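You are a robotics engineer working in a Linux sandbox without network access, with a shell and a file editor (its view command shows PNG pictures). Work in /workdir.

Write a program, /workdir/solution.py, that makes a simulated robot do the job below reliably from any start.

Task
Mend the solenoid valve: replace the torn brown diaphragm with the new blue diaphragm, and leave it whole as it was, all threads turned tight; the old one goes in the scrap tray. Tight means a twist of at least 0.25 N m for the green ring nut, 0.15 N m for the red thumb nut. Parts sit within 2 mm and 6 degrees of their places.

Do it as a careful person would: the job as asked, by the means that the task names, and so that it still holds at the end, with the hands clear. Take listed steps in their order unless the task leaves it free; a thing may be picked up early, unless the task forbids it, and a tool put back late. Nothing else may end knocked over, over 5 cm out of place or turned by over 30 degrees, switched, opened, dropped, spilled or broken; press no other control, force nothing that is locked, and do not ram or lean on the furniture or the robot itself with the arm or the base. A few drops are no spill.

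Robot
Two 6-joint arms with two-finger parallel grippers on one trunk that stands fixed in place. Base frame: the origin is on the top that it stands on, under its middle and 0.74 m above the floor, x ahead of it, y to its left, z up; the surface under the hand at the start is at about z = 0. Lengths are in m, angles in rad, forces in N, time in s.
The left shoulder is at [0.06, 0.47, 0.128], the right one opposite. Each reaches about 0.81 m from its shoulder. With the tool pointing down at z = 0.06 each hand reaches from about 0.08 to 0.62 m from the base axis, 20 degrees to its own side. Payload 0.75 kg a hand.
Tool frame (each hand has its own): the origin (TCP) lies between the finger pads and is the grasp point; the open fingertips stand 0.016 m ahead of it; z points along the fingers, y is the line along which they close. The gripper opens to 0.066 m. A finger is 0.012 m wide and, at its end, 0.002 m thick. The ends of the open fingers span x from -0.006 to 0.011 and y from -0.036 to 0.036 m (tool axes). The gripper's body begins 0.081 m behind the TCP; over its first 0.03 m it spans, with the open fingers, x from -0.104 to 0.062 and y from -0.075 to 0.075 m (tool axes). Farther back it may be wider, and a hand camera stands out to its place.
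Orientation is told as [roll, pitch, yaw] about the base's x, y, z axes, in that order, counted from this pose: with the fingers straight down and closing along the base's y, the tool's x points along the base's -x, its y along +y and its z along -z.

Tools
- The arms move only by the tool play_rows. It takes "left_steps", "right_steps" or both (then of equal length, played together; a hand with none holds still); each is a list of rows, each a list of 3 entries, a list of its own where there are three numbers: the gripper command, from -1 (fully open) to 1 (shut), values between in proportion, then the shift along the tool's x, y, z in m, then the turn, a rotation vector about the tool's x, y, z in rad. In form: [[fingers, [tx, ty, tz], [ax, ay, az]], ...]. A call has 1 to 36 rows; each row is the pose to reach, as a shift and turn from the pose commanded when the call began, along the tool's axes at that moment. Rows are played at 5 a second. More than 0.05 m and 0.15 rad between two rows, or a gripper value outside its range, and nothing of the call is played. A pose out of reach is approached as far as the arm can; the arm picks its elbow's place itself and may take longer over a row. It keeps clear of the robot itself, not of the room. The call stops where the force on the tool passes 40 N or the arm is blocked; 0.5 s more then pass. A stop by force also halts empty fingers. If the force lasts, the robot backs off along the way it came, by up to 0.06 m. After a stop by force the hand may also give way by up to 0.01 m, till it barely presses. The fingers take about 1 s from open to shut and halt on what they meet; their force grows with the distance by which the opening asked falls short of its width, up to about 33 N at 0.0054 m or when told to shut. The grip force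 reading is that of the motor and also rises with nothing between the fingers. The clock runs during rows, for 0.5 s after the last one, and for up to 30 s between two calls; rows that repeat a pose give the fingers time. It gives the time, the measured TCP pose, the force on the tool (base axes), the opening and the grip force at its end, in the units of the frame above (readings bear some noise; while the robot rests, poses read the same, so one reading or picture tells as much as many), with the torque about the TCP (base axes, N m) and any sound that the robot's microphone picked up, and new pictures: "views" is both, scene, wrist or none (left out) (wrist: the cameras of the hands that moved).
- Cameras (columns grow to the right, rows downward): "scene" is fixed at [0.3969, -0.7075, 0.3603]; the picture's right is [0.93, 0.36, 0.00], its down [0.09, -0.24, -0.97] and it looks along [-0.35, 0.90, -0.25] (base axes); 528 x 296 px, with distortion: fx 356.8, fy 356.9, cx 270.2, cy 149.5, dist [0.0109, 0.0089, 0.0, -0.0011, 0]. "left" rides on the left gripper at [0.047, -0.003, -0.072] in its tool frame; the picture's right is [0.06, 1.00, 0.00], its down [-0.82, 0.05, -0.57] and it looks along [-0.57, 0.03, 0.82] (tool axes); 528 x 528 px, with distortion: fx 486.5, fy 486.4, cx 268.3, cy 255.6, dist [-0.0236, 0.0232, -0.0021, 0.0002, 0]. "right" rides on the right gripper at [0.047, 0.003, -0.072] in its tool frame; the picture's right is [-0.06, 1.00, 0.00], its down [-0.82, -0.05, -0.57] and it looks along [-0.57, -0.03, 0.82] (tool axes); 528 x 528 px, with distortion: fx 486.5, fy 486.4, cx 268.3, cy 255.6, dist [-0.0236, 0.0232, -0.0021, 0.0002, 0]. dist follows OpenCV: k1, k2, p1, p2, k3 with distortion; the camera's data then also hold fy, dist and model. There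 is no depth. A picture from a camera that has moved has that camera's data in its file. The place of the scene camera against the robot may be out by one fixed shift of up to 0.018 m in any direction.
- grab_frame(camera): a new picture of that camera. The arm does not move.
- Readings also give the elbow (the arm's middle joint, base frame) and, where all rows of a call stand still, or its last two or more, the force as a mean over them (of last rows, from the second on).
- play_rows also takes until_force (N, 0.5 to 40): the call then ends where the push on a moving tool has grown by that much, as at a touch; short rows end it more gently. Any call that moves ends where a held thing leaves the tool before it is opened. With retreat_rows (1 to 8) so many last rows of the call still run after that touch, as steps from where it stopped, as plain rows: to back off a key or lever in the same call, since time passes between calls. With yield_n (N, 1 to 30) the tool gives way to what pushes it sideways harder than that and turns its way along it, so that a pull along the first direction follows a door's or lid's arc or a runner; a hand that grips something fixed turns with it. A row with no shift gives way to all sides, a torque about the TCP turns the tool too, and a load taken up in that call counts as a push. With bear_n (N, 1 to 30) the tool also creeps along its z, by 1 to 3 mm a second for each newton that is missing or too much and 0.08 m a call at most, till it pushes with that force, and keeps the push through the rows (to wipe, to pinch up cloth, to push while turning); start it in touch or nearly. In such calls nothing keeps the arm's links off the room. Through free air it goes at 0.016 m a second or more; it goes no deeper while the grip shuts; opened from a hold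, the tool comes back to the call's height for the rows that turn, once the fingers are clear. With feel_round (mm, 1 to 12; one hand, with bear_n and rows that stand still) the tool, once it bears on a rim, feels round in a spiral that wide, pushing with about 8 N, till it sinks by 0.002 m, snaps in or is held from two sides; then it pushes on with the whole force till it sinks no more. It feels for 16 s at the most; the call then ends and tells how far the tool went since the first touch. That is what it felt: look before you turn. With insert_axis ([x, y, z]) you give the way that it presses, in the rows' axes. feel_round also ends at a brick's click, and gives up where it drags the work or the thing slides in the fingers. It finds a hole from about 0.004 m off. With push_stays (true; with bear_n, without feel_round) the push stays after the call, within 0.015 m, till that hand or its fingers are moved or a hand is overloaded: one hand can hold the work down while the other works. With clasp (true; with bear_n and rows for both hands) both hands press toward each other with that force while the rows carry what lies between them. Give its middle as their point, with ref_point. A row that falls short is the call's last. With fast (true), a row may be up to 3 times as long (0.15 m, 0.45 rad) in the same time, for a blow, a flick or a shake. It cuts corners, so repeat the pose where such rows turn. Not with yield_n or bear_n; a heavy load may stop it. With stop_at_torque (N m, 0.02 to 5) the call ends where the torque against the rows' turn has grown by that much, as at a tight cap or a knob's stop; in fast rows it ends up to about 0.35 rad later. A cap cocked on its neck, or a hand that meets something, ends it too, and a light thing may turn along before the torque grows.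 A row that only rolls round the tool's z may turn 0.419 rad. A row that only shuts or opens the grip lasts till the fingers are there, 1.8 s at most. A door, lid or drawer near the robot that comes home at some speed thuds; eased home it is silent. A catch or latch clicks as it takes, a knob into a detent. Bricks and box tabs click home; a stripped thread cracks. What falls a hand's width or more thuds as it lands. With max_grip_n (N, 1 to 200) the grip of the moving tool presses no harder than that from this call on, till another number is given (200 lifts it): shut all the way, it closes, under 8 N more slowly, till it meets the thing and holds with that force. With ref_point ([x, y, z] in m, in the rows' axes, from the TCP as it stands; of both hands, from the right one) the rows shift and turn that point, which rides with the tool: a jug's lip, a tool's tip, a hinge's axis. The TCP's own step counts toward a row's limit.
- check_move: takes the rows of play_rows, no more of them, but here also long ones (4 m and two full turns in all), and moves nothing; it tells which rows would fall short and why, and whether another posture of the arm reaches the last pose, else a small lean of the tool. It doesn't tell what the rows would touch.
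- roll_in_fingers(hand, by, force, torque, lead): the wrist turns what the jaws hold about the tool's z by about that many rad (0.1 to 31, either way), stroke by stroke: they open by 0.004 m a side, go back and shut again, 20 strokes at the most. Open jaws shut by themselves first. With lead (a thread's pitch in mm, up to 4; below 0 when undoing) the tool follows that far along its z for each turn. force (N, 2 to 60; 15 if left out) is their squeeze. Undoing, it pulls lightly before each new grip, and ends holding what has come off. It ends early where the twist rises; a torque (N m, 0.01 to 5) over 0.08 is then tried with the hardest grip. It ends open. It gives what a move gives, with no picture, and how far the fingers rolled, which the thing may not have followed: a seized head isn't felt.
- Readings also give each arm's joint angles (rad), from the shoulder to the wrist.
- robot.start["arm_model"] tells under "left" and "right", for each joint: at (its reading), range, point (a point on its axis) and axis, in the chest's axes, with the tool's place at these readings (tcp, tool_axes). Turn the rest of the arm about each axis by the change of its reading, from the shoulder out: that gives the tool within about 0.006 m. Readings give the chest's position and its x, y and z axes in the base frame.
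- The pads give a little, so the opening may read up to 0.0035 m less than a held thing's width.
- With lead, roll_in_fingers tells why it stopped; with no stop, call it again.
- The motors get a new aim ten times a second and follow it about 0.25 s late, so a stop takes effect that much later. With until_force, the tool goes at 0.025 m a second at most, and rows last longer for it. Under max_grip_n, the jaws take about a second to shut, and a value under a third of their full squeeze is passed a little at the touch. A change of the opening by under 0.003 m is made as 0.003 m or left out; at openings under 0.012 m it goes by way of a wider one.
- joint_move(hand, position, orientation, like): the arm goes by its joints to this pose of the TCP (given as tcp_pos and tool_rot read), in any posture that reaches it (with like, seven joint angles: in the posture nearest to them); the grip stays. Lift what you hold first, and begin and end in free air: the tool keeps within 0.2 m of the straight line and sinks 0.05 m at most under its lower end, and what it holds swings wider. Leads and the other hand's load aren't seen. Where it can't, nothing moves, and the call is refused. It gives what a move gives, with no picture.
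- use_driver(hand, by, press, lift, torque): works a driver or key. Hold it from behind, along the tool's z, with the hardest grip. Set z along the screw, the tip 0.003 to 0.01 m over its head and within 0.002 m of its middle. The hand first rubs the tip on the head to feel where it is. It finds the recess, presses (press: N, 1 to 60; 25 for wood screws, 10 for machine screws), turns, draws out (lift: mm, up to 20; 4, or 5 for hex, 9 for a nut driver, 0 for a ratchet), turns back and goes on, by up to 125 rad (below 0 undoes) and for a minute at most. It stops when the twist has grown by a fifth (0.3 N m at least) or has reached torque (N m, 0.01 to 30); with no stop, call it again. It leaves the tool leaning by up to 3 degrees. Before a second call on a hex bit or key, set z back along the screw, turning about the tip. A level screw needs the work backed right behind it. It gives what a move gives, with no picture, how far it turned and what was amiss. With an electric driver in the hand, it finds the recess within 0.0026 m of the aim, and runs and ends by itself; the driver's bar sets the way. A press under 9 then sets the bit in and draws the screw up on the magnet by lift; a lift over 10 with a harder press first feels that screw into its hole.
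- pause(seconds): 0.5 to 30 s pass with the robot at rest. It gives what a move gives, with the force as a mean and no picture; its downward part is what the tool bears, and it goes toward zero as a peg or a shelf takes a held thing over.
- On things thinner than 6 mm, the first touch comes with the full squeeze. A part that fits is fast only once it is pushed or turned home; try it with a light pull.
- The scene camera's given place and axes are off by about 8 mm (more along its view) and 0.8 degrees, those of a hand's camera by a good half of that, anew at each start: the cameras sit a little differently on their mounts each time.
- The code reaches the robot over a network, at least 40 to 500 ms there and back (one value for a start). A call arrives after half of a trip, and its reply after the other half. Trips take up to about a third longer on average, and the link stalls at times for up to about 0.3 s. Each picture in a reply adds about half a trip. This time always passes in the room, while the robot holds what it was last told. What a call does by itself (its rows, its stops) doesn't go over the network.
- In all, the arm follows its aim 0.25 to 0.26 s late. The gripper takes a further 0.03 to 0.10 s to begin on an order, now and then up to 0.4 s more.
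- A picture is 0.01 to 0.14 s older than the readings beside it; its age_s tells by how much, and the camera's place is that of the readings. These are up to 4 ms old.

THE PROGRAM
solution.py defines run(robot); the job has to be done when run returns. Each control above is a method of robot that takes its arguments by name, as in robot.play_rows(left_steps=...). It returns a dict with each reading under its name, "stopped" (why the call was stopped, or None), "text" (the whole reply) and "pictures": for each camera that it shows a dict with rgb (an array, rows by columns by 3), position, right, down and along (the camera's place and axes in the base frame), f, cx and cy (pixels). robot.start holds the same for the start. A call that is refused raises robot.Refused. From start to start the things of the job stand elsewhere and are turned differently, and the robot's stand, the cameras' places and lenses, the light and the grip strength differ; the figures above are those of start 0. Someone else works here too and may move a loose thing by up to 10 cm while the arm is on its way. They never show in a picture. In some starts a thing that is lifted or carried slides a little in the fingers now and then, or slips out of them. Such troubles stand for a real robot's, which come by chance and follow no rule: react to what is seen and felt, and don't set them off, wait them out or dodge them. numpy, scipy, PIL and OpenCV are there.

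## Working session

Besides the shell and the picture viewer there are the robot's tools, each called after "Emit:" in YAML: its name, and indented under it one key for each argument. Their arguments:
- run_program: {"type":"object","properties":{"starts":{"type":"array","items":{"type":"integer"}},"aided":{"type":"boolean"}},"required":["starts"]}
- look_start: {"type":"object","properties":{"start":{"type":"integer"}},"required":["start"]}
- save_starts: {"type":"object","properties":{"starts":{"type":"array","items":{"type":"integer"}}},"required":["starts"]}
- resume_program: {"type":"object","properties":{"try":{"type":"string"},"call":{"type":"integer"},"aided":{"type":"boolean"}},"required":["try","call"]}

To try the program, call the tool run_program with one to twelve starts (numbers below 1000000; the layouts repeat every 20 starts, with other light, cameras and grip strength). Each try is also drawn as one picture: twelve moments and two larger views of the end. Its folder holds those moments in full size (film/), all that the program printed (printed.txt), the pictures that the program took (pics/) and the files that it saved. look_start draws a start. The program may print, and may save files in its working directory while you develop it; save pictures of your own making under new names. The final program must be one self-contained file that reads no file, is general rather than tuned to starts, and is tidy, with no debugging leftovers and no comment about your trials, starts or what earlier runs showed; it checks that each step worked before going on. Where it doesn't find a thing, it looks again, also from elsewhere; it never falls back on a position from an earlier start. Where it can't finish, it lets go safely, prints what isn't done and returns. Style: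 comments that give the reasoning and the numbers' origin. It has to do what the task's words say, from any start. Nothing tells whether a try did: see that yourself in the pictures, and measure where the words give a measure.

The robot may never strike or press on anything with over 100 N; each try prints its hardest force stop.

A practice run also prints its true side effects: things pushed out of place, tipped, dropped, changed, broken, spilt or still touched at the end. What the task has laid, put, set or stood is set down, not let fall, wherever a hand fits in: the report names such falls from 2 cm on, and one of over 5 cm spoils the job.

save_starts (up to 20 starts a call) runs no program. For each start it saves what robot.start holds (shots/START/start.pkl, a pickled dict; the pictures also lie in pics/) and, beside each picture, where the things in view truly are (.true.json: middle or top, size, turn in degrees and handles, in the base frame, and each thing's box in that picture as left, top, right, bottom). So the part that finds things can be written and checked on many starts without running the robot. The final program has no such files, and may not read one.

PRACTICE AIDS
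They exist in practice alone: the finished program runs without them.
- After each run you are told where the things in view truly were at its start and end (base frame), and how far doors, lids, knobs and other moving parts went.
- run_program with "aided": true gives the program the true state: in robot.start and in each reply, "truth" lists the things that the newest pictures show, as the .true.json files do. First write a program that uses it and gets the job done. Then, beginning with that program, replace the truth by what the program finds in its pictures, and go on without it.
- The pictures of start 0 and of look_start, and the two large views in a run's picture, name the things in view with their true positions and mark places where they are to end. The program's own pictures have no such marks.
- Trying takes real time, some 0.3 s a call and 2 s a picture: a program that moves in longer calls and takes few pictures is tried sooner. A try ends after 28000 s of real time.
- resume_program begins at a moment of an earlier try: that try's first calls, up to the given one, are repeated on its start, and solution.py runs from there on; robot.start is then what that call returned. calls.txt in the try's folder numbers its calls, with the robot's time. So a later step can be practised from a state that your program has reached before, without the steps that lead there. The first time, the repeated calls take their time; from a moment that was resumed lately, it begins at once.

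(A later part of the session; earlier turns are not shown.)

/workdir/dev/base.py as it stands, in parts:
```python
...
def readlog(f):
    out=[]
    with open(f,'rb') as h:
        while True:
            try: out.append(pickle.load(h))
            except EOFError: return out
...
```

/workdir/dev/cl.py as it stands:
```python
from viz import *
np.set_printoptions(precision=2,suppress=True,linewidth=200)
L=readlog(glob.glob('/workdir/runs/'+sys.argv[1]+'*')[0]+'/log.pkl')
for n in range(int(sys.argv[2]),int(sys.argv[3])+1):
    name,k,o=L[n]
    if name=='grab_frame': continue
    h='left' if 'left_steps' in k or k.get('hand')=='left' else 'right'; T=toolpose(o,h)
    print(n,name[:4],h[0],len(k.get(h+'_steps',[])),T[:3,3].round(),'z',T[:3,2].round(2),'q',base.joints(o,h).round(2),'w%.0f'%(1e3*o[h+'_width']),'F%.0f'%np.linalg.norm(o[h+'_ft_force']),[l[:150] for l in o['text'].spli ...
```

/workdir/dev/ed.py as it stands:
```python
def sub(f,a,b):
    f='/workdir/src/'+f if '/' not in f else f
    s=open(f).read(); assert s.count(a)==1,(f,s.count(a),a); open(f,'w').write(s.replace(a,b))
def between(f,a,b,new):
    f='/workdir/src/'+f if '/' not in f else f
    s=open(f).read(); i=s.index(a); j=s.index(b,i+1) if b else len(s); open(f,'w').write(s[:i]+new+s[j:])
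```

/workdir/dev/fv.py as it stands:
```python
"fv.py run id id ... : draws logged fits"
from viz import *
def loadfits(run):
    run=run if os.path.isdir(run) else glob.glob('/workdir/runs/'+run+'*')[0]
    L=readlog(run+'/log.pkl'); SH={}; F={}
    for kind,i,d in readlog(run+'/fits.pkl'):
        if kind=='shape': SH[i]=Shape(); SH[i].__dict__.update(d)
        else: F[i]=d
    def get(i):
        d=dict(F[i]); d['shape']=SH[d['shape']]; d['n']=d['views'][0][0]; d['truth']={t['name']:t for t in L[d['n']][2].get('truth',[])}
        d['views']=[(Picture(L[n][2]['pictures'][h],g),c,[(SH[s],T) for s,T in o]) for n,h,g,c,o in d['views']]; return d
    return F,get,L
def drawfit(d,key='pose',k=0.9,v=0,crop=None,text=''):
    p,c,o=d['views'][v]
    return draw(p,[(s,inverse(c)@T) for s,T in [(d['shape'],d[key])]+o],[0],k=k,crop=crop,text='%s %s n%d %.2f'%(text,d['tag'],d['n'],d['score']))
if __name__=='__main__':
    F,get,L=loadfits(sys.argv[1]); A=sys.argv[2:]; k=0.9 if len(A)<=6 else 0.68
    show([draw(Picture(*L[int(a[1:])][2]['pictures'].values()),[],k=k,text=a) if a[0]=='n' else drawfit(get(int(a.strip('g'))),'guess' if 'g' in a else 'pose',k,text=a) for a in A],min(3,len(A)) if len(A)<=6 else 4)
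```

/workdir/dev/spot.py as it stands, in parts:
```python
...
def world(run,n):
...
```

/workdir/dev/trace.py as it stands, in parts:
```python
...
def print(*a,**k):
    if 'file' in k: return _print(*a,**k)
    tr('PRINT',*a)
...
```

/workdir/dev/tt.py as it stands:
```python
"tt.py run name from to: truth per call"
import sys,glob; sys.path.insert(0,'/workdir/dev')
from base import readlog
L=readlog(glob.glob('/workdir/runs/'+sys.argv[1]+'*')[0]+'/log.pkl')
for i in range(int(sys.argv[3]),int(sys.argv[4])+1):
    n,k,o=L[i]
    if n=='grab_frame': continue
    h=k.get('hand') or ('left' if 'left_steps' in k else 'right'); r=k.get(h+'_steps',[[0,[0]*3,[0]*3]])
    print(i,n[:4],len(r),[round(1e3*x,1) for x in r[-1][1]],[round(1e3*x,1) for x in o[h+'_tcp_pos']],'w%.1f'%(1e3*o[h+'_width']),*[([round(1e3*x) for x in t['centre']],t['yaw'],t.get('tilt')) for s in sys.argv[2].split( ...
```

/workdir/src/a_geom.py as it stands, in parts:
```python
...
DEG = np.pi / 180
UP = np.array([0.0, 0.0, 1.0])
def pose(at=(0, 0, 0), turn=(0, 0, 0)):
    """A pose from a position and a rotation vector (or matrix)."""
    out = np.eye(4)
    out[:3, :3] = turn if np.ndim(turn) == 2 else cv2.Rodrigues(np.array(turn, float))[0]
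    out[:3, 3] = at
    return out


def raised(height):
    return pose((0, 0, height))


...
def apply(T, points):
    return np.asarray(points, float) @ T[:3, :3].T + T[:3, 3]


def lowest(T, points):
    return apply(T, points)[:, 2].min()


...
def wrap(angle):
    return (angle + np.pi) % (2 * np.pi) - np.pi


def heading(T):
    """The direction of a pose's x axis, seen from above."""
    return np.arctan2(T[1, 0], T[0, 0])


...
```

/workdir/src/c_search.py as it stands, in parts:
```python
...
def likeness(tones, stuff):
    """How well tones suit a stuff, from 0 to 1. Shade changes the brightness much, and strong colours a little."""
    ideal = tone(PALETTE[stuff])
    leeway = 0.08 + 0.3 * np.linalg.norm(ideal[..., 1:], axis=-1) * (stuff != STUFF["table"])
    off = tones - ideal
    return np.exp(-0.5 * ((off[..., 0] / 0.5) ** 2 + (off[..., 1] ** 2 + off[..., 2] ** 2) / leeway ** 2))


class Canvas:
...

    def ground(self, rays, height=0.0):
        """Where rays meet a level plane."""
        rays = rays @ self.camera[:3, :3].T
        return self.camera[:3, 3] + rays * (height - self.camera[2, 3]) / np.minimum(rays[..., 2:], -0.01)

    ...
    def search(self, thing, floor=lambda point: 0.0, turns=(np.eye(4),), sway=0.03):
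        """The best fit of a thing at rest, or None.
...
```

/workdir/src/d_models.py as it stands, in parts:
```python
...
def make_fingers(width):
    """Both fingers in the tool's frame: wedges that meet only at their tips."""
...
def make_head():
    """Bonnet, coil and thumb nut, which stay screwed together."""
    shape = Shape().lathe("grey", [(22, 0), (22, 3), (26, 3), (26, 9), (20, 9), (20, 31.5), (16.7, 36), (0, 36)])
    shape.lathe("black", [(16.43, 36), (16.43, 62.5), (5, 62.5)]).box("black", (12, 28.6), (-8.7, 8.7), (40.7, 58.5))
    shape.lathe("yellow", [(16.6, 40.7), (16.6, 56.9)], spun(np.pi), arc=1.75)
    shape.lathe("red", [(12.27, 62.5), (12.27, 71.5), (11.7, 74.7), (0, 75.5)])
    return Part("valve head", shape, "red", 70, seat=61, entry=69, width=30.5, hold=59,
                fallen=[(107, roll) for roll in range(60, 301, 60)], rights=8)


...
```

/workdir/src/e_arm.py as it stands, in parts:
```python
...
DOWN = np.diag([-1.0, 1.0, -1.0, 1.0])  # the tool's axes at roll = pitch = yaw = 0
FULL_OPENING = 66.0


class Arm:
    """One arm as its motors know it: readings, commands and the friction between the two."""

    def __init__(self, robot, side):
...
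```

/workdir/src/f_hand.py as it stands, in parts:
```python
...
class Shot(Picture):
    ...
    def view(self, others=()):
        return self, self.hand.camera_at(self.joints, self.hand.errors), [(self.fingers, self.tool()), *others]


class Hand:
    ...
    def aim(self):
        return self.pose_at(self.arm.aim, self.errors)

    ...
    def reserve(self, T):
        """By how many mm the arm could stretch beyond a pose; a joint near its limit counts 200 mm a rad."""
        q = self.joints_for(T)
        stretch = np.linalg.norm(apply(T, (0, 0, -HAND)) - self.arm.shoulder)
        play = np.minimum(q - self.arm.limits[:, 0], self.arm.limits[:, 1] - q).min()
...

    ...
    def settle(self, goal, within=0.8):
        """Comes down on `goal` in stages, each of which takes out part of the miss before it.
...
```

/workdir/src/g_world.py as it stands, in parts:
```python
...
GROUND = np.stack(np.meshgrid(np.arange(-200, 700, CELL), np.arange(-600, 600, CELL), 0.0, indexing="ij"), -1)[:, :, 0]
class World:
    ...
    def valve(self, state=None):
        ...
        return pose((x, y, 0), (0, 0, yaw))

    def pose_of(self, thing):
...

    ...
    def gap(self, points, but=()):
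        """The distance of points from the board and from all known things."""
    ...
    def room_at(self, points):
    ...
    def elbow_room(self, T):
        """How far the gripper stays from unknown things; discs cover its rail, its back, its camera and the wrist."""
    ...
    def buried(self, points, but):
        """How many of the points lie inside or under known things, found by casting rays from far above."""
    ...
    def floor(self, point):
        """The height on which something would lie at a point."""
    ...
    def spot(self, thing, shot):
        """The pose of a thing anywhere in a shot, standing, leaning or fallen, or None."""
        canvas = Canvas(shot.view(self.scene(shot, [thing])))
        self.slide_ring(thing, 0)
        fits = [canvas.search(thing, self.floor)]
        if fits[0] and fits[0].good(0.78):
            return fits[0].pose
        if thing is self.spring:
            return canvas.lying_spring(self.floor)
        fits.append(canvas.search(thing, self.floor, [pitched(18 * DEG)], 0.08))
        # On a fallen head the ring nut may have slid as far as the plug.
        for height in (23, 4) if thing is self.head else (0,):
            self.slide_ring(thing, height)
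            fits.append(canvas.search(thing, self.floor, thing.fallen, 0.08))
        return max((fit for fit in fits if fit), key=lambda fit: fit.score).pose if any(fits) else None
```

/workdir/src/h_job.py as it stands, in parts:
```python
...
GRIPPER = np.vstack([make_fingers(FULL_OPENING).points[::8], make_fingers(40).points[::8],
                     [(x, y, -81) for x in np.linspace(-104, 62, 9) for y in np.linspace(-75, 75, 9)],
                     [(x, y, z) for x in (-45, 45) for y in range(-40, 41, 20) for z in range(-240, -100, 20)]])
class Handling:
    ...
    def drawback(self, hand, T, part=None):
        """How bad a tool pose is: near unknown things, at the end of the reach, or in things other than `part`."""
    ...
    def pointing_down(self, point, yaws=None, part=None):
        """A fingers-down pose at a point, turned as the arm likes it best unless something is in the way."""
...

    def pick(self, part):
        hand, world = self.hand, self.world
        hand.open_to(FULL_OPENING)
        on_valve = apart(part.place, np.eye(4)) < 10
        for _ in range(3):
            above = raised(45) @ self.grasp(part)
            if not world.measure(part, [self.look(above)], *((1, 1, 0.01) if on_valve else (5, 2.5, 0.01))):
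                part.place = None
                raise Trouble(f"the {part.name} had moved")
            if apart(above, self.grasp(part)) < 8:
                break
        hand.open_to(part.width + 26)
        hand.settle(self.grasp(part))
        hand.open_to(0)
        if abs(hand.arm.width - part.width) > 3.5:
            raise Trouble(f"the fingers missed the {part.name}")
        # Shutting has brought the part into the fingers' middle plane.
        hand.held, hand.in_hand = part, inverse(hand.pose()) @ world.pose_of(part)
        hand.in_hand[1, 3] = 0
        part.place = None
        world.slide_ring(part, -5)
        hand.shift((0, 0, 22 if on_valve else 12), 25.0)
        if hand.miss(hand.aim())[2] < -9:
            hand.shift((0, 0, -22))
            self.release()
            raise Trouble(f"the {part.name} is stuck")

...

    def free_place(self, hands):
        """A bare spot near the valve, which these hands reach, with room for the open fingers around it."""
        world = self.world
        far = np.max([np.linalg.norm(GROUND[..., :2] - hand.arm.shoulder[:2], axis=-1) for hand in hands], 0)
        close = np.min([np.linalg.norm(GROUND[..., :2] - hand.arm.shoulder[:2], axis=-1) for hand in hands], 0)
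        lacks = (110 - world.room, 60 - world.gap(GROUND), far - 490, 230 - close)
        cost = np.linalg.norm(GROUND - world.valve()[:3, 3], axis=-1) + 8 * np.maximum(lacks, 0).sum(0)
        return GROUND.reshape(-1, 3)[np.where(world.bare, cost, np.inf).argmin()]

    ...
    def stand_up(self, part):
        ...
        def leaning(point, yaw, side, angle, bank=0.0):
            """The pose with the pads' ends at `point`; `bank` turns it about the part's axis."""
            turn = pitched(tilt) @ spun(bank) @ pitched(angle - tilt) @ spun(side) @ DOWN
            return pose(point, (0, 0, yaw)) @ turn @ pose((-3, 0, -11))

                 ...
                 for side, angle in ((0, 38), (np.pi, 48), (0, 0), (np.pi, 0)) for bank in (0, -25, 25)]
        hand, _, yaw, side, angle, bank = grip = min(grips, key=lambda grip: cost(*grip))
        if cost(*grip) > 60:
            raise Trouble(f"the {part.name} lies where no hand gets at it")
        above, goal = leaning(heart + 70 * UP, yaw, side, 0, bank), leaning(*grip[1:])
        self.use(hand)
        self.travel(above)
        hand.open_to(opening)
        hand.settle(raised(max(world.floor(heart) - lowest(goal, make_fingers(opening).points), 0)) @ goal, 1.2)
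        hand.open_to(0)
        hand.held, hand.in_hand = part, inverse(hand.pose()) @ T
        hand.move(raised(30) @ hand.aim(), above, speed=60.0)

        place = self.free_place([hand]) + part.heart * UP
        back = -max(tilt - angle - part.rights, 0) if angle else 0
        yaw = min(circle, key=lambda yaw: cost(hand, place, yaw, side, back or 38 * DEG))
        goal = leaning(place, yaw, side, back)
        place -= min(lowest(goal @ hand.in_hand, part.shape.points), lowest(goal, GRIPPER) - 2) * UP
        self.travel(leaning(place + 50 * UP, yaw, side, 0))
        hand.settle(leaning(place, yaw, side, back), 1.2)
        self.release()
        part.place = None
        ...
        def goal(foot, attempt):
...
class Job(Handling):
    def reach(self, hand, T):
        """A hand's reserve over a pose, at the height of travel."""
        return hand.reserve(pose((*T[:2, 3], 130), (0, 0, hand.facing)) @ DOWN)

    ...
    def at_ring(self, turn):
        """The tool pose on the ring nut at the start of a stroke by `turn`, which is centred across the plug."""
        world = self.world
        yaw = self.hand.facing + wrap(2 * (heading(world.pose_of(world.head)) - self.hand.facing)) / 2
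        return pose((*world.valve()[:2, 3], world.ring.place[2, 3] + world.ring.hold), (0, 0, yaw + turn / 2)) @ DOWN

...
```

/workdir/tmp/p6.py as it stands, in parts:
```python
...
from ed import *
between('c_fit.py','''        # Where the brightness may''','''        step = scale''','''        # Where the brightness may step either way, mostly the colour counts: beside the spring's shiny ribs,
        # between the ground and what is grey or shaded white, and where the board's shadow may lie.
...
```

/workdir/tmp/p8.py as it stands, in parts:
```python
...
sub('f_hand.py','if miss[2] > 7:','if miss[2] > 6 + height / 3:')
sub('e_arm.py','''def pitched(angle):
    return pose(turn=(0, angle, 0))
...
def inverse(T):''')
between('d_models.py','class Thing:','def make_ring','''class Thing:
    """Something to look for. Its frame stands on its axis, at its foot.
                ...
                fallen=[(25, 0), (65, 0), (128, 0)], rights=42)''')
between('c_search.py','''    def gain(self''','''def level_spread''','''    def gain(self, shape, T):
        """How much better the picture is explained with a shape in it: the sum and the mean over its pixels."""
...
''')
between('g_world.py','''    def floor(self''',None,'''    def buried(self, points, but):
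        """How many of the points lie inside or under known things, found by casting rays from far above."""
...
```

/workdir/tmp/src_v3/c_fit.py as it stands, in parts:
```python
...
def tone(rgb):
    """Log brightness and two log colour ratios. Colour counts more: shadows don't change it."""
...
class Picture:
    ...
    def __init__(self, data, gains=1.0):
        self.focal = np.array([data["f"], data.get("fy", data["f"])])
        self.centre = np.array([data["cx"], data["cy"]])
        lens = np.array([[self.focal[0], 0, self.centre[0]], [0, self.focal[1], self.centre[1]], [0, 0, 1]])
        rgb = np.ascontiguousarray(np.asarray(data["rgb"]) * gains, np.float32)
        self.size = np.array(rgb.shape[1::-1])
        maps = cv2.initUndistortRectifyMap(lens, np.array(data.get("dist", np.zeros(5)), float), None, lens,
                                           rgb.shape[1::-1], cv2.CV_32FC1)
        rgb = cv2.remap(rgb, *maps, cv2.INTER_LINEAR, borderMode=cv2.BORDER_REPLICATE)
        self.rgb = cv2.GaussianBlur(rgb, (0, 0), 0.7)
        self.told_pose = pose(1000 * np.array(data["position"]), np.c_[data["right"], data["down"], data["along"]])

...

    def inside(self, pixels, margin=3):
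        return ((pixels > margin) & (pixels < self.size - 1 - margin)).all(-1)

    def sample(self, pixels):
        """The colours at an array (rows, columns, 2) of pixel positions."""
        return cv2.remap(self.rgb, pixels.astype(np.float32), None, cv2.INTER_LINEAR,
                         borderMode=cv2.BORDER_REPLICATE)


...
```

Emit:
resume_program:
  try: "runs/048_start123"
  call: 344
  aided: true

```text
start 123: the program ran to its end; ended at 732 s after 46 calls; force stops 0; side effects: none; picture: runs/049_start123/film.png
truly, at the start (base frame, m): new blue diaphragm middle [0.185, 0.276, 0.013], turned -102.0 degrees; grey valve bonnet middle [0.2, 0.05, 0.097], turned -90.0 degrees; solenoid coil middle [0.2, 0.041, 0.11], turned -90.0 degrees; green ring nut middle [0.2, 0.05, 0.065], turned -90.0 degrees; red thumb nut middle [0.2, 0.05, 0.13], turned -90.0 degrees; scrap tray top [0.198, -0.231, 0.004], turned -113.0 degrees; leaflet middle [0.457, 0.063, 0.133], turned -80.0 degrees; scrap tray middle [0.198, -0.231, 0.018], turned -113.0 degrees; silicone grease tub middle [0.605, -0.39, 0.03], turned -75.0 degrees
truly, at the end (base frame, m): new blue diaphragm middle [0.2, 0.05, 0.071], turned -101.0 degrees; white backing plate middle [0.2, 0.051, 0.068], turned -88.0 degrees; valve spring middle [0.201, 0.049, 0.084], turned -83.0 degrees; grey valve bonnet middle [0.045, 0.106, 0.025], turned -72.0 degrees; solenoid coil middle [0.035, 0.095, 0.019], turned -72.0 degrees; green ring nut middle [0.049, 0.107, 0.03], turned 123.0 degrees; red thumb nut middle [0.015, 0.099, 0.013], turned -72.0 degrees; torn brown diaphragm middle [0.199, -0.229, 0.017], turned -90.0 degrees; scrap tray top [0.198, -0.231,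 0.004], turned -113.0 degrees; scrap tray middle [0.198, -0.231, 0.018], turned -113.0 degrees; leaflet middle [0.457, 0.063, 0.133], turned -80.0 degrees
FAILED 46 AssertionError()
```

```bash
cd /workdir; ./tv 049; cd dev; python3 cl.py 049 6 30
```

```text
0 == fit_in valve head t 0 left
6  found valve head 77.9 113.1 35.2 yaw -72 lean 110.2 TRUE 45 106 foot -16 yaw -72 tilt 112
6 == stand_up valve head t 619.0 left
PRINT Trouble: a pose was out of reach
13 == fit_in valve head t 639.6 left
17  found valve head 78.4 112.9 34.6 yaw -72 lean 109.6 TRUE 45 106 foot -16 yaw -72 tilt 112
17 == stand_up valve head t 650.4 left
PRINT Trouble: a pose was out of reach
24 == fit_in valve head t 671.0 left
28  found valve head 78.3 113.1 34.7 yaw -72 lean 109.8 TRUE 45 106 foot -16 yaw -72 tilt 112
28 == stand_up valve head t 682.5 left
PRINT Trouble: a pose was out of reach
35 == fit_in valve head t 702.7 left
39  found valve head 78.5 113.0 34.9 yaw -72 lean 109.7 TRUE 45 106 foot -16 yaw -72 tilt 112
39 == stand_up valve head t 712.6 left
PRINT Trouble: a pose was out of reach
Traceback (most recent call last):
AssertionError
END 46 732.0
7 play l 16 [ 1. 84. 95.] z [ 0.04 -0.05 -1.  ] q [ 1.75  0.16  1.82 -0.05  1.12 -1.17] w66 F7 []
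8 play l 2 [ 1. 85. 95.] z [ 0.04 -0.05 -1.  ] q [ 1.75  0.16  1.82 -0.05  1.12 -1.18] w44 F7 []
9 play l 9 [ 1. 86. 75.] z [ 0.04 -0.05 -1.  ] q [ 1.75  0.18  1.86 -0.05  1.06 -1.18] w44 F8 ["left hand out of reach, approached as far as the arm can: row 5 (row 5: the arm would meet the robot's body; short by 0.008 m and 0.0 rad)"]
10 join l 0 [ 0. 86. 75.] z [ 0.04 -0.05 -1.  ] q [ 1.75  0.18  1.86 -0.05  1.06 -1.18] w44 F2 []
11 play l 2 [ 0. 86. 75.] z [ 0.04 -0.05 -1.  ] q [ 1.75  0.18  1.86 -0.05  1.06 -1.18] w60 F3 []
12 play l 9 [  1.  86. 127.] z [ 0.04 -0.04 -1.  ] q [ 1.75  0.12  1.76 -0.05  1.23 -1.18] w60 F9 []
13 play l 2 [  1.  86. 128.] z [ 0.04 -0.04 -1.  ] q [ 1.74  0.12  1.76 -0.05  1.23 -1.18] w66 F9 []
14 play l 11 [ 41. 178. 214.] z [ 0.13  0.1  -0.99] q [ 1.72 -0.14  1.79 -0.12  1.62 -0.38] w66 F9 []
16 play l 8 [ 27. 176. 200.] z [ 0.05  0.12 -0.99] q [ 1.7  -0.12  1.8  -0.03  1.58  0.1 ] w66 F7 []
18 play l 16 [ 0. 84. 95.] z [ 0.04 -0.05 -1.  ] q [ 1.75  0.16  1.82 -0.05  1.12 -1.18] w66 F7 []
19 play l 2 [-0. 84. 94.] z [ 0.04 -0.05 -1.  ] q [ 1.75  0.17  1.82 -0.05  1.12 -1.18] w44 F4 []
20 play l 9 [-0. 84. 85.] z [ 0.04 -0.04 -1.  ] q [ 1.75  0.18  1.84 -0.05  1.09 -1.18] w44 F7 ["left hand out of reach, approached as far as the arm can: row 3 (row 3: the arm would meet the robot's body; short by 0.004 m and 0.0 rad)"]
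21 join l 0 [-0. 84. 85.] z [ 0.04 -0.04 -1.  ] q [ 1.75  0.18  1.84 -0.05  1.09 -1.18] w44 F3 []
22 play l 2 [-0. 84. 85.] z [ 0.04 -0.04 -1.  ] q [ 1.75  0.18  1.84 -0.05  1.09 -1.18] w60 F2 []
23 play l 8 [  0.  86. 128.] z [ 0.04 -0.04 -1.  ] q [ 1.75  0.12  1.76 -0.05  1.23 -1.18] w60 F9 []
24 play l 2 [  0.  86. 128.] z [ 0.04 -0.04 -1.  ] q [ 1.75  0.12  1.75 -0.05  1.23 -1.18] w66 F9 []
25 play l 11 [ 41. 178. 213.] z [ 0.13  0.11 -0.98] q [ 1.72 -0.13  1.78 -0.12  1.63 -0.39] w66 F10 []
27 play l 8 [ 28. 175. 200.] z [ 0.05  0.13 -0.99] q [ 1.7  -0.11  1.8  -0.04  1.59  0.1 ] w66 F5 []
29 play l 16 [ 0. 84. 94.] z [ 0.04 -0.04 -1.  ] q [ 1.75  0.17  1.82 -0.05  1.12 -1.17] w66 F7 []
30 play l 2 [ 0. 84. 94.] z [ 0.04 -0.04 -1.  ] q [ 1.75  0.17  1.82 -0.05  1.12 -1.18] w44 F5 []
```

```bash
cd /workdir/dev; cat > t.py <<'E'
from spot import *
import spot
W=world(run,6); np.set_printoptions(linewidth=200)
xs=np.arange(-150,151,30); ys=np.arange(180,-121,-30)
print(W.room_at(np.stack(np.meshgrid(xs,ys),-1).astype(float)).round().astype(int))
E
python3 t.py 049
```

```text
[[  0   0   0   0  16  46  76 106 136 166 187]
 [  0   0   0   0  16  46  76 106 127 145 165]
 [  0   0   0   5  25  53  79  87 103 123 144]
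 [  0   0   5  31  43  45  49  61  81 102 126]
 [  0   0   5  35  21  15  21  39  60  84 113]
 [  0   0   5  21   0   0   0  18  47  77 107]
 [  0   0   5  15   0   0   0  15  45  75 105]
 [  0   0   5  21   0   0   0  16  46  76 106]
 [  0   0  10  35  18  10  16  35  57  82 112]
 [  0   0  10  37  44  40  44  57  77  99 123]
 [  0   0   5  15  29  58  74  82  99 119 141]]
```

```bash
cd /workdir/dev; python3 - <<'E'
from ed import *
between('h_job.py','    def drawback','    def pointing_down','''    def drawback(self, hand, T, part=None):
        """How bad a tool pose is, roughly in mm.

        It counts if the gripper is near unknown things, at the end of its reach, in a thing other than `part`,
        or at the robot's trunk, which is 90 mm across.
        """
        points = apply(T, GRIPPER)
        return (max(-self.world.elbow_room(T), 0) + 10 * max(20 - hand.reserve(T), 0)
                + 3 * self.world.buried(points, [part]) + 2 * max(50 - np.hypot(*points.T[:2]).min(), 0))

''')
E
cd ..; TRIES=3 ./mk 048 17 9 10
```

```text
try=runs/048_start123 call=344
```

Emit:
resume_program:
  try: "runs/048_start123"
  call: 344
  aided: true

```text
start 123: the program ran to its end; ended at 1375 s after 237 calls; force stops 0; side effects: none; picture: runs/050_start123/film.png
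truly, at the start (base frame, m): new blue diaphragm middle [0.185, 0.276, 0.013], turned -102.0 degrees; grey valve bonnet middle [0.2, 0.05, 0.097], turned -90.0 degrees; solenoid coil middle [0.2, 0.041, 0.11], turned -90.0 degrees; green ring nut middle [0.2, 0.05, 0.065], turned -90.0 degrees; red thumb nut middle [0.2, 0.05, 0.13], turned -90.0 degrees; scrap tray top [0.198, -0.231, 0.004], turned -113.0 degrees; leaflet middle [0.457, 0.063, 0.133], turned -80.0 degrees; scrap tray middle [0.198, -0.231, 0.018], turned -113.0 degrees; silicone grease tub middle [0.605, -0.39, 0.03], turned -75.0 degrees
truly, at the end (base frame, m): new blue diaphragm middle [0.2, 0.05, 0.071], turned -101.0 degrees; white backing plate middle [0.2, 0.051, 0.068], turned -88.0 degrees; valve spring middle [0.201, 0.049, 0.084], turned -83.0 degrees; grey valve bonnet middle [0.04, 0.092, 0.026], turned 123.0 degrees; solenoid coil middle [0.046, 0.106, 0.019], turned 124.0 degrees; green ring nut middle [0.033, 0.088, 0.03], turned -34.0 degrees; red thumb nut middle [0.067, 0.108, 0.013], turned 123.0 degrees; torn brown diaphragm middle [0.199, -0.229, 0.017], turned -90.0 degrees; scrap tray top [0.198, -0.231, 0.004], turned -113.0 degrees; scrap tray middle [0.198, -0.231, 0.018], turned -113.0 degrees; leaflet middle [0.457, 0.063, 0.133], turned -80.0 degrees
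FAILED 237 AssertionError()
```

```bash
cd /workdir; ./tv 050; cd dev; python3 cl.py 050 6 28 | cut -c1-170
```

```text
0 == fit_in valve head t 0 left
6  found valve head 78.1 112.9 34.8 yaw -72 lean 110.1 TRUE 45 106 foot -16 yaw -72 tilt 112
6 == stand_up valve head t 613.4 left
33  found valve head 21.4 127.6 36.6 yaw 86 lean 113.9 TRUE 53 131 foot -18 yaw 102 tilt 112
33 == stand_up valve head t 681.7 left
59  found valve head 23.9 111.5 36.5 yaw 52 lean 110.8 TRUE 55 124 foot -18 yaw 116 tilt 112
59 == stand_up valve head t 757.9 left
STOPPED 73 stopped in row 8 (left hand): the held thing left the tool; the commanded pose is now the measured one
PRINT Trouble: the valve head slipped out of the fingers
77 == fit_in valve head t 802.3 left
81  found valve head 27.4 91.4 37.6 yaw 106 lean 113.0 TRUE 55 108 foot -15 yaw 121 tilt 112
81 == stand_up valve head t 815.2 left
112  found valve head 26.1 110.0 37.2 yaw 117 lean 113.5 TRUE 56 122 foot -17 yaw 115 tilt 113
112 == stand_up valve head t 903.1 left
152  found valve head 23.7 110.6 36.8 yaw 100 lean 113.6 TRUE 55 122 foot -18 yaw 117 tilt 113
152 == stand_up valve head t 1036.5 left
PRINT Trouble: something is in the way
161 == fit_in valve head t 1065.9 left
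PRINT Trouble: the valve head is not to be found
Traceback (most recent call last):
AssertionError
END 237 1374.4
7 play l 20 [ 1. 91. 99.] z [ 0.07 -0.43 -0.9 ] q [ 1.81 -0.06  2.16 -0.29  0.63  2.03] w66 F7 []
8 play l 2 [ 2. 92. 99.] z [ 0.07 -0.43 -0.9 ] q [ 1.81 -0.06  2.16 -0.29  0.63  2.03] w44 F8 []
9 play l 9 [-0. 92. 47.] z [ 0.06 -0.44 -0.9 ] q [ 1.81  0.05  2.24 -0.38  0.44  2.14] w44 F9 []
10 play l 4 [ 0. 92. 36.] z [ 0.06 -0.44 -0.9 ] q [ 1.81  0.08  2.26 -0.41  0.41  2.17] w44 F7 []
11 play l 2 [-2. 93. 30.] z [ 0.05 -0.43 -0.9 ] q [ 1.81  0.09  2.26 -0.39  0.4   2.15] w44 F7 []
12 play l 2 [ 0. 92. 28.] z [ 0.05 -0.43 -0.9 ] q [ 1.8   0.1   2.26 -0.4   0.38  2.15] w44 F8 []
13 play l 2 [ 0. 92. 28.] z [ 0.05 -0.43 -0.9 ] q [ 1.8   0.1   2.26 -0.4   0.38  2.16] w29 F6 []
14 play l 9 [ 2. 94. 95.] z [ 0.06 -0.42 -0.9 ] q [ 1.81 -0.05  2.17 -0.28  0.63  2.03] w30 F12 []
15 play l 35 [ 81. 123.  87.] z [ 0.05 -0.04 -1.  ] q [ 1.54  0.05  2.   -0.05  1.05 -1.63] w30 F5 []
16 play l 7 [ 81. 125.  51.] z [ 0.04 -0.04 -1.  ] q [ 1.53  0.11  2.07 -0.05  0.93 -1.64] w30 F6 []
17 play l 3 [ 79. 124.  42.] z [ 0.04 -0.04 -1.  ] q [ 1.54  0.13  2.08 -0.06  0.9  -1.63] w30 F7 []
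18 play l 2 [ 78. 126.  37.] z [ 0.04 -0.03 -1.  ] q [ 1.54  0.13  2.09 -0.06  0.89 -1.63] w30 F6 []
19 play l 2 [ 78. 126.  34.] z [ 0.04 -0.03 -1.  ] q [ 1.54  0.14  2.09 -0.06  0.88 -1.63] w30 F5 []
20 play l 6 [ 81. 126.  62.] z [ 0.04 -0.03 -1.  ] q [ 1.53  0.09  2.05 -0.05  0.98 -1.65] w30 F12 []
21 play l 5 [ 81. 124.  51.] z [ 0.04 -0.04 -1.  ] q [ 1.53  0.11  2.06 -0.05  0.93 -1.64] w29 F6 []
22 play l 3 [ 78. 126.  43.] z [ 0.04 -0.04 -1.  ] q [ 1.54  0.12  2.08 -0.05  0.9  -1.63] w29 F7 []
23 play l 2 [ 78. 125.  37.] z [ 0.04 -0.04 -1.  ] q [ 1.54  0.13  2.09 -0.05  0.89 -1.63] w29 F7 []
24 play l 2 [ 78. 124.  34.] z [ 0.04 -0.04 -1.  ] q [ 1.54  0.14  2.09 -0.05  0.88 -1.63] w29 F7 []
25 play l 1 [ 78. 124.  34.] z [ 0.04 -0.04 -1.  ] q [ 1.54  0.14  2.09 -0.05  0.88 -1.63] w29 F3 []
26 play l 2 [ 78. 125.  34.] z [ 0.04 -0.03 -1.  ] q [ 1.54  0.14  2.09 -0.05  0.88 -1.63] w45 F5 []
27 play l 7 [ 79. 123.  76.] z [ 0.04 -0.03 -1.  ] q [ 1.54  0.07  2.02 -0.05  1.03 -1.64] w45 F10 []
28 play l 2 [ 80. 123.  77.] z [ 0.04 -0.03 -1.  ] q [ 1.54  0.07  2.01 -0.05  1.03 -1.64] w66 F10 []
```

```bash
cd /workdir/dev; python3 cl.py 050 34 73 | cut -c1-52,88-130 | awk 'NR<=22 || NR>=30'; python3 tt.py 050 bonnet 40 56
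```

```text
34 play l 19 [ 83. 119.  91.] z [ 0.04 -0.04 -1.  ] .57] w66 F7 []
35 play l 2 [ 83. 120.  90.] z [ 0.04 -0.04 -1.  ] q57] w44 F8 []
36 play l 9 [ 82. 120.  37.] z [ 0.04 -0.04 -1.  ] q57] w44 F7 []
37 play l 3 [ 82. 121.  29.] z [ 0.04 -0.04 -1.  ] q58] w44 F7 []
38 play l 2 [ 81. 121.  24.] z [ 0.04 -0.04 -1.  ] q58] w44 F6 []
39 play l 2 [ 81. 121.  21.] z [ 0.04 -0.04 -1.  ] q58] w44 F7 []
40 play l 2 [ 81. 121.  20.] z [ 0.04 -0.04 -1.  ] q58] w28 F8 []
41 play l 9 [ 82. 122.  87.] z [ 0.04 -0.03 -1.  ] q57] w29 F12 []
42 play l 9 [ 87. 125.  77.] z [ 0.05 -0.03 -1.  ] q84] w29 F6 []
43 play l 7 [ 86. 125.  42.] z [ 0.04 -0.04 -1.  ] q83] w29 F7 []
44 play l 3 [ 86. 126.  33.] z [ 0.04 -0.04 -1.  ] q84] w29 F6 []
45 play l 2 [ 86. 127.  30.] z [ 0.04 -0.04 -1.  ] q84] w29 F6 []
46 play l 2 [ 84. 126.  25.] z [ 0.04 -0.04 -1.  ] q84] w29 F6 []
47 play l 1 [ 84. 126.  25.] z [ 0.04 -0.04 -1.  ] q84] w29 F3 []
48 play l 2 [ 84. 127.  25.] z [ 0.04 -0.03 -1.  ] q84] w44 F5 []
49 play l 7 [ 85. 128.  68.] z [ 0.04 -0.03 -1.  ] q83] w44 F10 []
50 play l 2 [ 86. 128.  69.] z [ 0.04 -0.03 -1.  ] q83] w66 F9 []
51 play l 5 [ 88. 128. 105.] z [ 0.04 -0.03 -1.  ] q82] w66 F10 []
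52 play l 20 [ 80. 227. 214.] z [ 0.05  0.14 -0.99] .07] w66 F10 []
54 play l 9 [ 23. 204. 215.] z [-0.05  0.1  -0.99] q66] w66 F12 []
56 play l 18 [174. 184. 218.] z [ 0.21  0.05 -0.98] .36] w66 F15 []
58 play l 13 [ 41. 197. 200.] z [ 0.05  0.13 -0.99] .06] w66 F5 []
67 play l 6 [ 87. 141.  42.] z [-0.4  -0.55 -0.74] q4 F11 []
68 play l 5 [ 88. 140.  32.] z [-0.39 -0.56 -0.73] q4 F7 []
69 play l 3 [ 85. 142.  22.] z [-0.4  -0.55 -0.73] q4 F8 []
70 play l 2 [ 84. 142.  18.] z [-0.39 -0.55 -0.73] q4 F7 []
71 play l 2 [ 83. 142.  15.] z [-0.4  -0.55 -0.73] q4 F18 []
72 play l 2 [ 84. 141.  14.] z [-0.4  -0.55 -0.73] q3 F10 []
73 play l 12 [ 83. 134.  66.] z [-0.16 -0.52 -0.84] .08] w0 F2 []
40 play 2 [0.0, 0.0, 0.0] [80.9, 121.1, 20.2] w28.3 ([52, 130, 25], 99.0, 112)
41 play 9 [-6.3, -8.4, -85.4] [82.1, 122.1, 87.2] w28.6 ([52, 131, 92], 99.0, 112)
42 play 9 [-2.3, 11.7, 28.2] [87.4, 125.1, 77.1] w28.6 ([59, 124, 82], 115.0, 111)
43 play 7 [1.6, 2.0, 34.2] [86.2, 125.3, 42.1] w28.6 ([59, 124, 47], 115.0, 112)
44 play 3 [1.8, 1.4, 8.9] [86.3, 126.3, 33.1] w28.6 ([59, 125, 38], 115.0, 112)
45 play 2 [1.3, 0.4, 4.2] [85.9, 126.6, 30.0] w28.6 ([58, 125, 35], 115.0, 112)
46 play 2 [0.7, 0.1, 4.8] [84.5, 125.9, 24.8] w28.6 ([57, 125, 30], 115.0, 112)
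47 play 1 [-0.1, -0.1, -2.5] [84.4, 126.1, 24.7] w28.6 ([57, 125, 30], 115.0, 112)
48 play 2 [0.0, 0.0, -0.0] [84.4, 127.1, 24.8] w44.5 ([55, 124, 26], 116.0, 112)
49 play 7 [-1.0, -8.3, -55.8] [85.0, 128.2, 67.7] w44.5 ([55, 124, 26], 116.0, 112)
50 play 2 [0.0, 0.0, 0.0] [85.8, 128.1, 68.6] w65.5 ([55, 124, 26], 116.0, 112)
51 play 5 [-4.8, -2.6, -37.2] [87.5, 127.8, 104.9] w65.5 ([55, 124, 26], 116.0, 112)
52 play 20 [-24.6, 94.2, -111.7] [79.7, 227.0, 213.9] w65.5 ([55, 124, 26], 116.0, 112)
54 play 9 [-29.1, -56.2, -1.1] [23.0, 204.5, 215.0] w65.5 ([55, 124, 26], 116.0, 112)
56 play 18 [-99.7, 119.0, -14.7] [174.0, 184.3, 217.7] w65.5 ([55, 124, 26], 116.0, 112)
```

```bash
cd /workdir/dev; python3 - <<'E'
from ed import *
sub('h_job.py','''    def free_place(self, hands):
        """A bare spot near the valve, which these hands reach, with room for the open fingers around it."""''','''    def free_place(self, hands, space=60):
        """A bare spot near the valve, which these hands reach, with `space` for the open fingers around it."""''')
sub('h_job.py','lacks = (110 - world.room, 60 - world.gap(GROUND),','lacks = (space + 50 - world.room, space - world.gap(GROUND),')
sub('h_job.py','place = self.free_place([hand]) + part.heart * UP','place = self.free_place([hand], 115) + part.heart * UP')
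sub('h_job.py','pose((-3, 0, -11))','pose((-2, 0, -6))')
sub('h_job.py',"""The pose with the pads' ends at `point`;""","""The pose with the pads at `point`;""")
sub('h_job.py','''        hand.settle(raised(max(world.floor(heart) - lowest(goal, make_fingers(opening).points), 0)) @ goal, 1.2)
''','''        too_deep = max(world.floor(heart) + 1 - lowest(goal, make_fingers(opening).points), 0)
        hand.settle(goal @ raised(too_deep / goal[2, 2]), 1.2)
''')
E
cd ..; TRIES=3 ./mk 048 17 9 10
```

```text
try=runs/048_start123 call=344
```

Emit:
resume_program:
  try: "runs/048_start123"
  call: 344
  aided: true

```text
start 123: the program ran to its end; ended at 1641 s after 297 calls; force stops 0; side effects: none; picture: runs/051_start123/film.png
truly, at the start (base frame, m): new blue diaphragm middle [0.185, 0.276, 0.013], turned -102.0 degrees; grey valve bonnet middle [0.2, 0.05, 0.097], turned -90.0 degrees; solenoid coil middle [0.2, 0.041, 0.11], turned -90.0 degrees; green ring nut middle [0.2, 0.05, 0.065], turned -90.0 degrees; red thumb nut middle [0.2, 0.05, 0.13], turned -90.0 degrees; scrap tray top [0.198, -0.231, 0.004], turned -113.0 degrees; leaflet middle [0.457, 0.063, 0.133], turned -80.0 degrees; scrap tray middle [0.198, -0.231, 0.018], turned -113.0 degrees; silicone grease tub middle [0.605, -0.39, 0.03], turned -75.0 degrees
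truly, at the end (base frame, m): new blue diaphragm middle [0.2, 0.05, 0.071], turned -101.0 degrees; white backing plate middle [0.2, 0.051, 0.068], turned -88.0 degrees; valve spring middle [0.201, 0.049, 0.084], turned -83.0 degrees; grey valve bonnet middle [0.252, 0.328, 0.026], turned -42.0 degrees; solenoid coil middle [0.248, 0.314, 0.018], turned -42.0 degrees; green ring nut middle [0.253, 0.326, 0.03], turned -161.0 degrees; red thumb nut middle [0.228, 0.308, 0.013], turned -42.0 degrees; torn brown diaphragm middle [0.199, -0.229, 0.017], turned -90.0 degrees; scrap tray top [0.198, -0.231, 0.004], turned -113.0 degrees; scrap tray middle [0.198, -0.231, 0.018], turned -113.0 degrees; leaflet middle [0.457, 0.063, 0.133], turned -80.0 degrees
FAILED 297 AssertionError()
```

```bash
cd /workdir; ./tv 051
```

```text
0 == fit_in valve head t 0 left
6  found valve head 78.0 112.6 34.4 yaw -72 lean 110.0 TRUE 45 106 foot -16 yaw -72 tilt 112
6 == stand_up valve head t 618.3 left
PRINT Trouble: the valve head is not to be found
123 == fit_in valve head t 1025.2 right
PRINT Trouble: the valve head is not to be found
210 == fit_in valve head t 1329.3 right
PRINT Trouble: the valve head is not to be found
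Traceback (most recent call last):
AssertionError
END 297 1641.1
```

```bash
cd /workdir/dev; cat > gf.py <<'E'
from viz import *
L=readlog(glob.glob('/workdir/runs/'+sys.argv[1]+'*')[0]+'/log.pkl'); print(*[n for n in range(int(sys.argv[2]),len(L)) if L[n][0]=='grab_frame'][:int(sys.argv[3])])
E
python3 spot.py 051 head $(python3 gf.py 051 7 6)
```

```text
27 5.2s (array([226., 303.,  12.]), 120, -129) [(array([252., 328.,  26.]), 112, -42.0)]
29 5.9s None [(array([252., 328.,  26.]), 112, -42.0)]
31 5.6s None [(array([252., 328.,  26.]), 112, -42.0)]
33 0.2s None [(array([252., 328.,  26.]), 112, -42.0)]
35 6.3s (array([222., 309.,  10.]), 114, -139) [(array([252., 328.,  26.]), 112, -42.0)]
37 5.8s None [(array([252., 328.,  26.]), 112, -42.0)]
```

View /workdir/tmp/a.png

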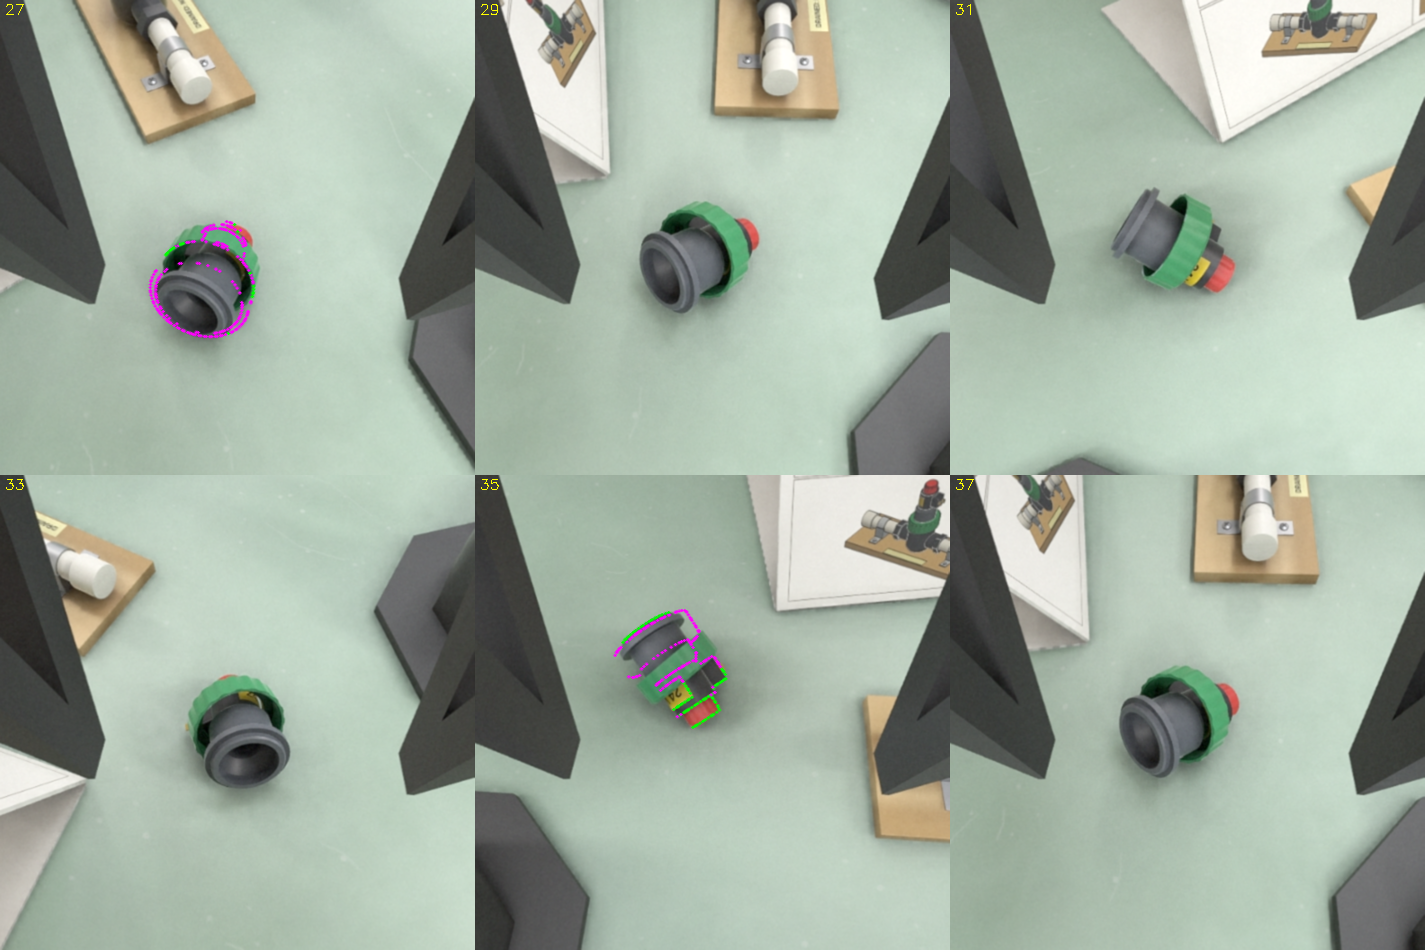

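```bash
cd /workdir/dev; python3 - <<'E'
from ed import *
sub('c_fit.py','''        self.told_pose =''','''        self.usable = np.pad(np.ones(self.size[::-1] - 8, bool), 4)
        self.told_pose =''')
between('c_fit.py','    def inside','    def sample','''    def inside(self, pixels):
        x, y = np.moveaxis(np.clip(np.rint(pixels), 0, self.size - 1).astype(int), -1, 0)
        return self.usable[y, x]

''')
sub('c_search.py','''    def ground(self, rays''','''    def ignore(self, stuff):
        """Lets all of one colour count as something known that stands in front."""
        picture = self.view[0]
        mask = binary_dilation(likeness(tone(picture.rgb), stuff) > 0.3, np.ones((5, 5)))
        picture.usable &= ~mask
        self.depth[mask[1::3, 1::3]], self.explained[mask[1::3, 1::3]] = 0, 1

    def ground(self, rays''')
between('g_world.py','        # On a fallen head','        return max((fit','''        if thing is self.head:
            # On a fallen head the ring nut may hang anywhere.
            thing.shape = make_head().shape
            canvas.ignore(self.ring.colour)
        fits.append(canvas.search(thing, self.floor, thing.fallen, 0.08))
''')
sub('d_models.py','(107, roll) for roll in range(60, 301, 60)','(110, roll) for roll in range(60, 301, 60)')
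E
python3 spot.py 038_start108 head 426 428; python3 tp.py 043 | grep -A4 thumb; python3 spot.py 051 head $(python3 gf.py 051 7 6)
```

```text
426 2.3s (array([136., 137.,  11.]), 107, 128) [(array([155., 109.,  23.]), 107, 177.0)]
428 2.3s (array([137., 137.,  12.]), 108, 128) [(array([155., 109.,  23.]), 107, 177.0)]
DATA thumb [161, 163, 165, 167] [ 151. -268.   14.] 108 from [ 105.   -235.    145.94]
   161 (array([ 148., -270.,   10.]), 109, -73) ['-', '-', 'sc 0.88/114 g 0.57 z-3 t109']
   163 (array([ 149., -270.,   10.]), 109, -73) ['-', '-', 'sc 0.82/170 g 0.59 z-3 t109']
   165 (array([ 146., -270.,    9.]), 110, -74) ['-', '-', 'sc 0.79/175 g 0.56 z-4 t110']
   167 (array([ 149., -271.,   12.]), 109, -72) ['-', '-', 'sc 0.75/191 g 0.63 z-1 t109']
27 2.7s (array([220., 306.,   9.]), 113, -139) [(array([252., 328.,  26.]), 112, -42.0)]
29 2.6s (array([221., 306.,  10.]), 113, -139) [(array([252., 328.,  26.]), 112, -42.0)]
31 2.9s (array([221., 309.,  13.]), 110, -140) [(array([252., 328.,  26.]), 112, -42.0)]
33 0.2s None [(array([252., 328.,  26.]), 112, -42.0)]
35 3.4s (array([222., 309.,  10.]), 114, -139) [(array([252., 328.,  26.]), 112, -42.0)]
37 2.9s (array([220., 306.,   9.]), 112, -139) [(array([252., 328.,  26.]), 112, -42.0)]
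```

```bash
cd /workdir; TRIES=2 ./mk 048 17 9 13
```

```text
try=runs/048_start123 call=344
```

Emit:
resume_program:
  try: "runs/048_start123"
  call: 344
  aided: true

```text
start 123: the program ran to its end; ended at 768 s after 71 calls; force stops 0; side effects: none; picture: runs/052_start123/film.png
truly, at the start (base frame, m): new blue diaphragm middle [0.185, 0.276, 0.013], turned -102.0 degrees; grey valve bonnet middle [0.2, 0.05, 0.097], turned -90.0 degrees; solenoid coil middle [0.2, 0.041, 0.11], turned -90.0 degrees; green ring nut middle [0.2, 0.05, 0.065], turned -90.0 degrees; red thumb nut middle [0.2, 0.05, 0.13], turned -90.0 degrees; scrap tray top [0.198, -0.231, 0.004], turned -113.0 degrees; leaflet middle [0.457, 0.063, 0.133], turned -80.0 degrees; scrap tray middle [0.198, -0.231, 0.018], turned -113.0 degrees; silicone grease tub middle [0.605, -0.39, 0.03], turned -75.0 degrees
truly, at the end (base frame, m): new blue diaphragm middle [0.2, 0.05, 0.071], turned -101.0 degrees; white backing plate middle [0.2, 0.051, 0.068], turned -88.0 degrees; valve spring middle [0.201, 0.049, 0.084], turned -83.0 degrees; grey valve bonnet middle [0.222, 0.298, 0.036], turned 132.0 degrees; solenoid coil middle [0.216, 0.305, 0.049], turned 132.0 degrees; green ring nut middle [0.222, 0.297, 0.009], turned -89.0 degrees; red thumb nut middle [0.222, 0.298, 0.069], turned 132.0 degrees; torn brown diaphragm middle [0.199, -0.229, 0.017], turned -90.0 degrees; scrap tray top [0.198, -0.231, 0.004], turned -113.0 degrees; leaflet middle [0.457, 0.063, 0.133], turned -80.0 degrees; scrap tray middle [0.198, -0.231, 0.018], turned -113.0 degrees
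FAILED 71 AssertionError()
```

```bash
cd /workdir; ./tv 052
```

```text
0 == fit_in valve head t 0 left
4  found valve head 77.7 113.2 34.8 yaw -72 lean 110.5 TRUE 45 106 foot -16 yaw -72 tilt 112
4 == stand_up valve head t 604.1 left
27  found valve head 264.2 358.8 35.8 yaw -28 lean 111.8 TRUE 244 336 foot -12 yaw -40 tilt 111
27 == stand_up valve head t 659.3 left
51  found valve head 222.0 296.5 -0.3 yaw 132 lean 0.5 TRUE 222 298 foot 0 yaw 132 tilt 0
55  measure valve head True #7 0.80/368 221.2 298.2 0.0 yaw 132 lean 0.3 TRUE 222 298 foot 0 yaw 132 tilt 0
PRINT Trouble: a pose was out of reach
61 == fit_in valve head t 742.6 left
65  measure valve head True #8 0.82/354 221.1 298.2 0.2 yaw 132 lean 0.5 TRUE 222 298 foot 0 yaw 132 tilt 0
PRINT Trouble: a pose was out of reach
Traceback (most recent call last):
AssertionError
END 71 767.6
```

```bash
cd /workdir/dev; python3 - <<'E'
from ed import *
between('h_job.py','    def pointing_down','    def pick','''    def pointing_down(self, point, part=None):
        """A fingers-down pose at a point, turned as the arm likes it best unless something is in the way."""
        hand = self.hand

        def cost(yaw):
            return (8 * abs(wrap(yaw - 0.75 * hand.facing)) + abs(wrap(yaw - heading(hand.aim() @ DOWN)))
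                    + self.drawback(hand, downward(point, yaw), part))

        # Looking along the pipe, the camera would see white and grey parts against white and grey.
        yaws = heading(self.world.valve()) + np.array([45, 68, 90, 112, 135, -45, -68, -90, -112, -135]) * DEG
        return downward(point, min(yaws, key=cost))

    def grasp(self, part):
        """The tool pose in which a standing part is gripped; the pads' middle is 10 mm beyond the TCP."""
        hand, T = self.hand, self.world.pose_of(part)
        point = apply(T, (0, 0, part.hold - 10)) + 10 * UP
        if part is not self.world.head:
            return self.pointing_down(point, part)
        # The coil is gripped across its plug, the way round that suits this hand at the valve,
        # and a little off that where the wrist would be at its stop.
        yaw = heading(T) + np.pi * (np.cos(heading(self.world.valve()) - hand.facing) < 0)
        return max((downward(point, yaw + off) for off in (0, 0.4, -0.4)), key=lambda T: hand.reserve(T) > 20)

''')
sub('e_arm.py','''FULL_OPENING = 66.0
''','''FULL_OPENING = 66.0


def downward(point, yaw):
    return pose(point, (0, 0, yaw)) @ DOWN
''')
sub('h_job.py','pose((*T[:2, 3], 130), (0, 0, hand.facing)) @ DOWN','downward((*T[:2, 3], 130), hand.facing)')
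sub('h_job.py','pose((*world.valve()[:2, 3], world.ring.place[2, 3] + world.ring.hold), (0, 0, yaw + turn / 2)) @ DOWN','downward((*world.valve()[:2, 3], world.ring.place[2, 3] + world.ring.hold), yaw + turn / 2)')
E
cd ..; TRIES=2 ./mk 052 61 9 13
```

```text
try=runs/052_start123 call=405
```

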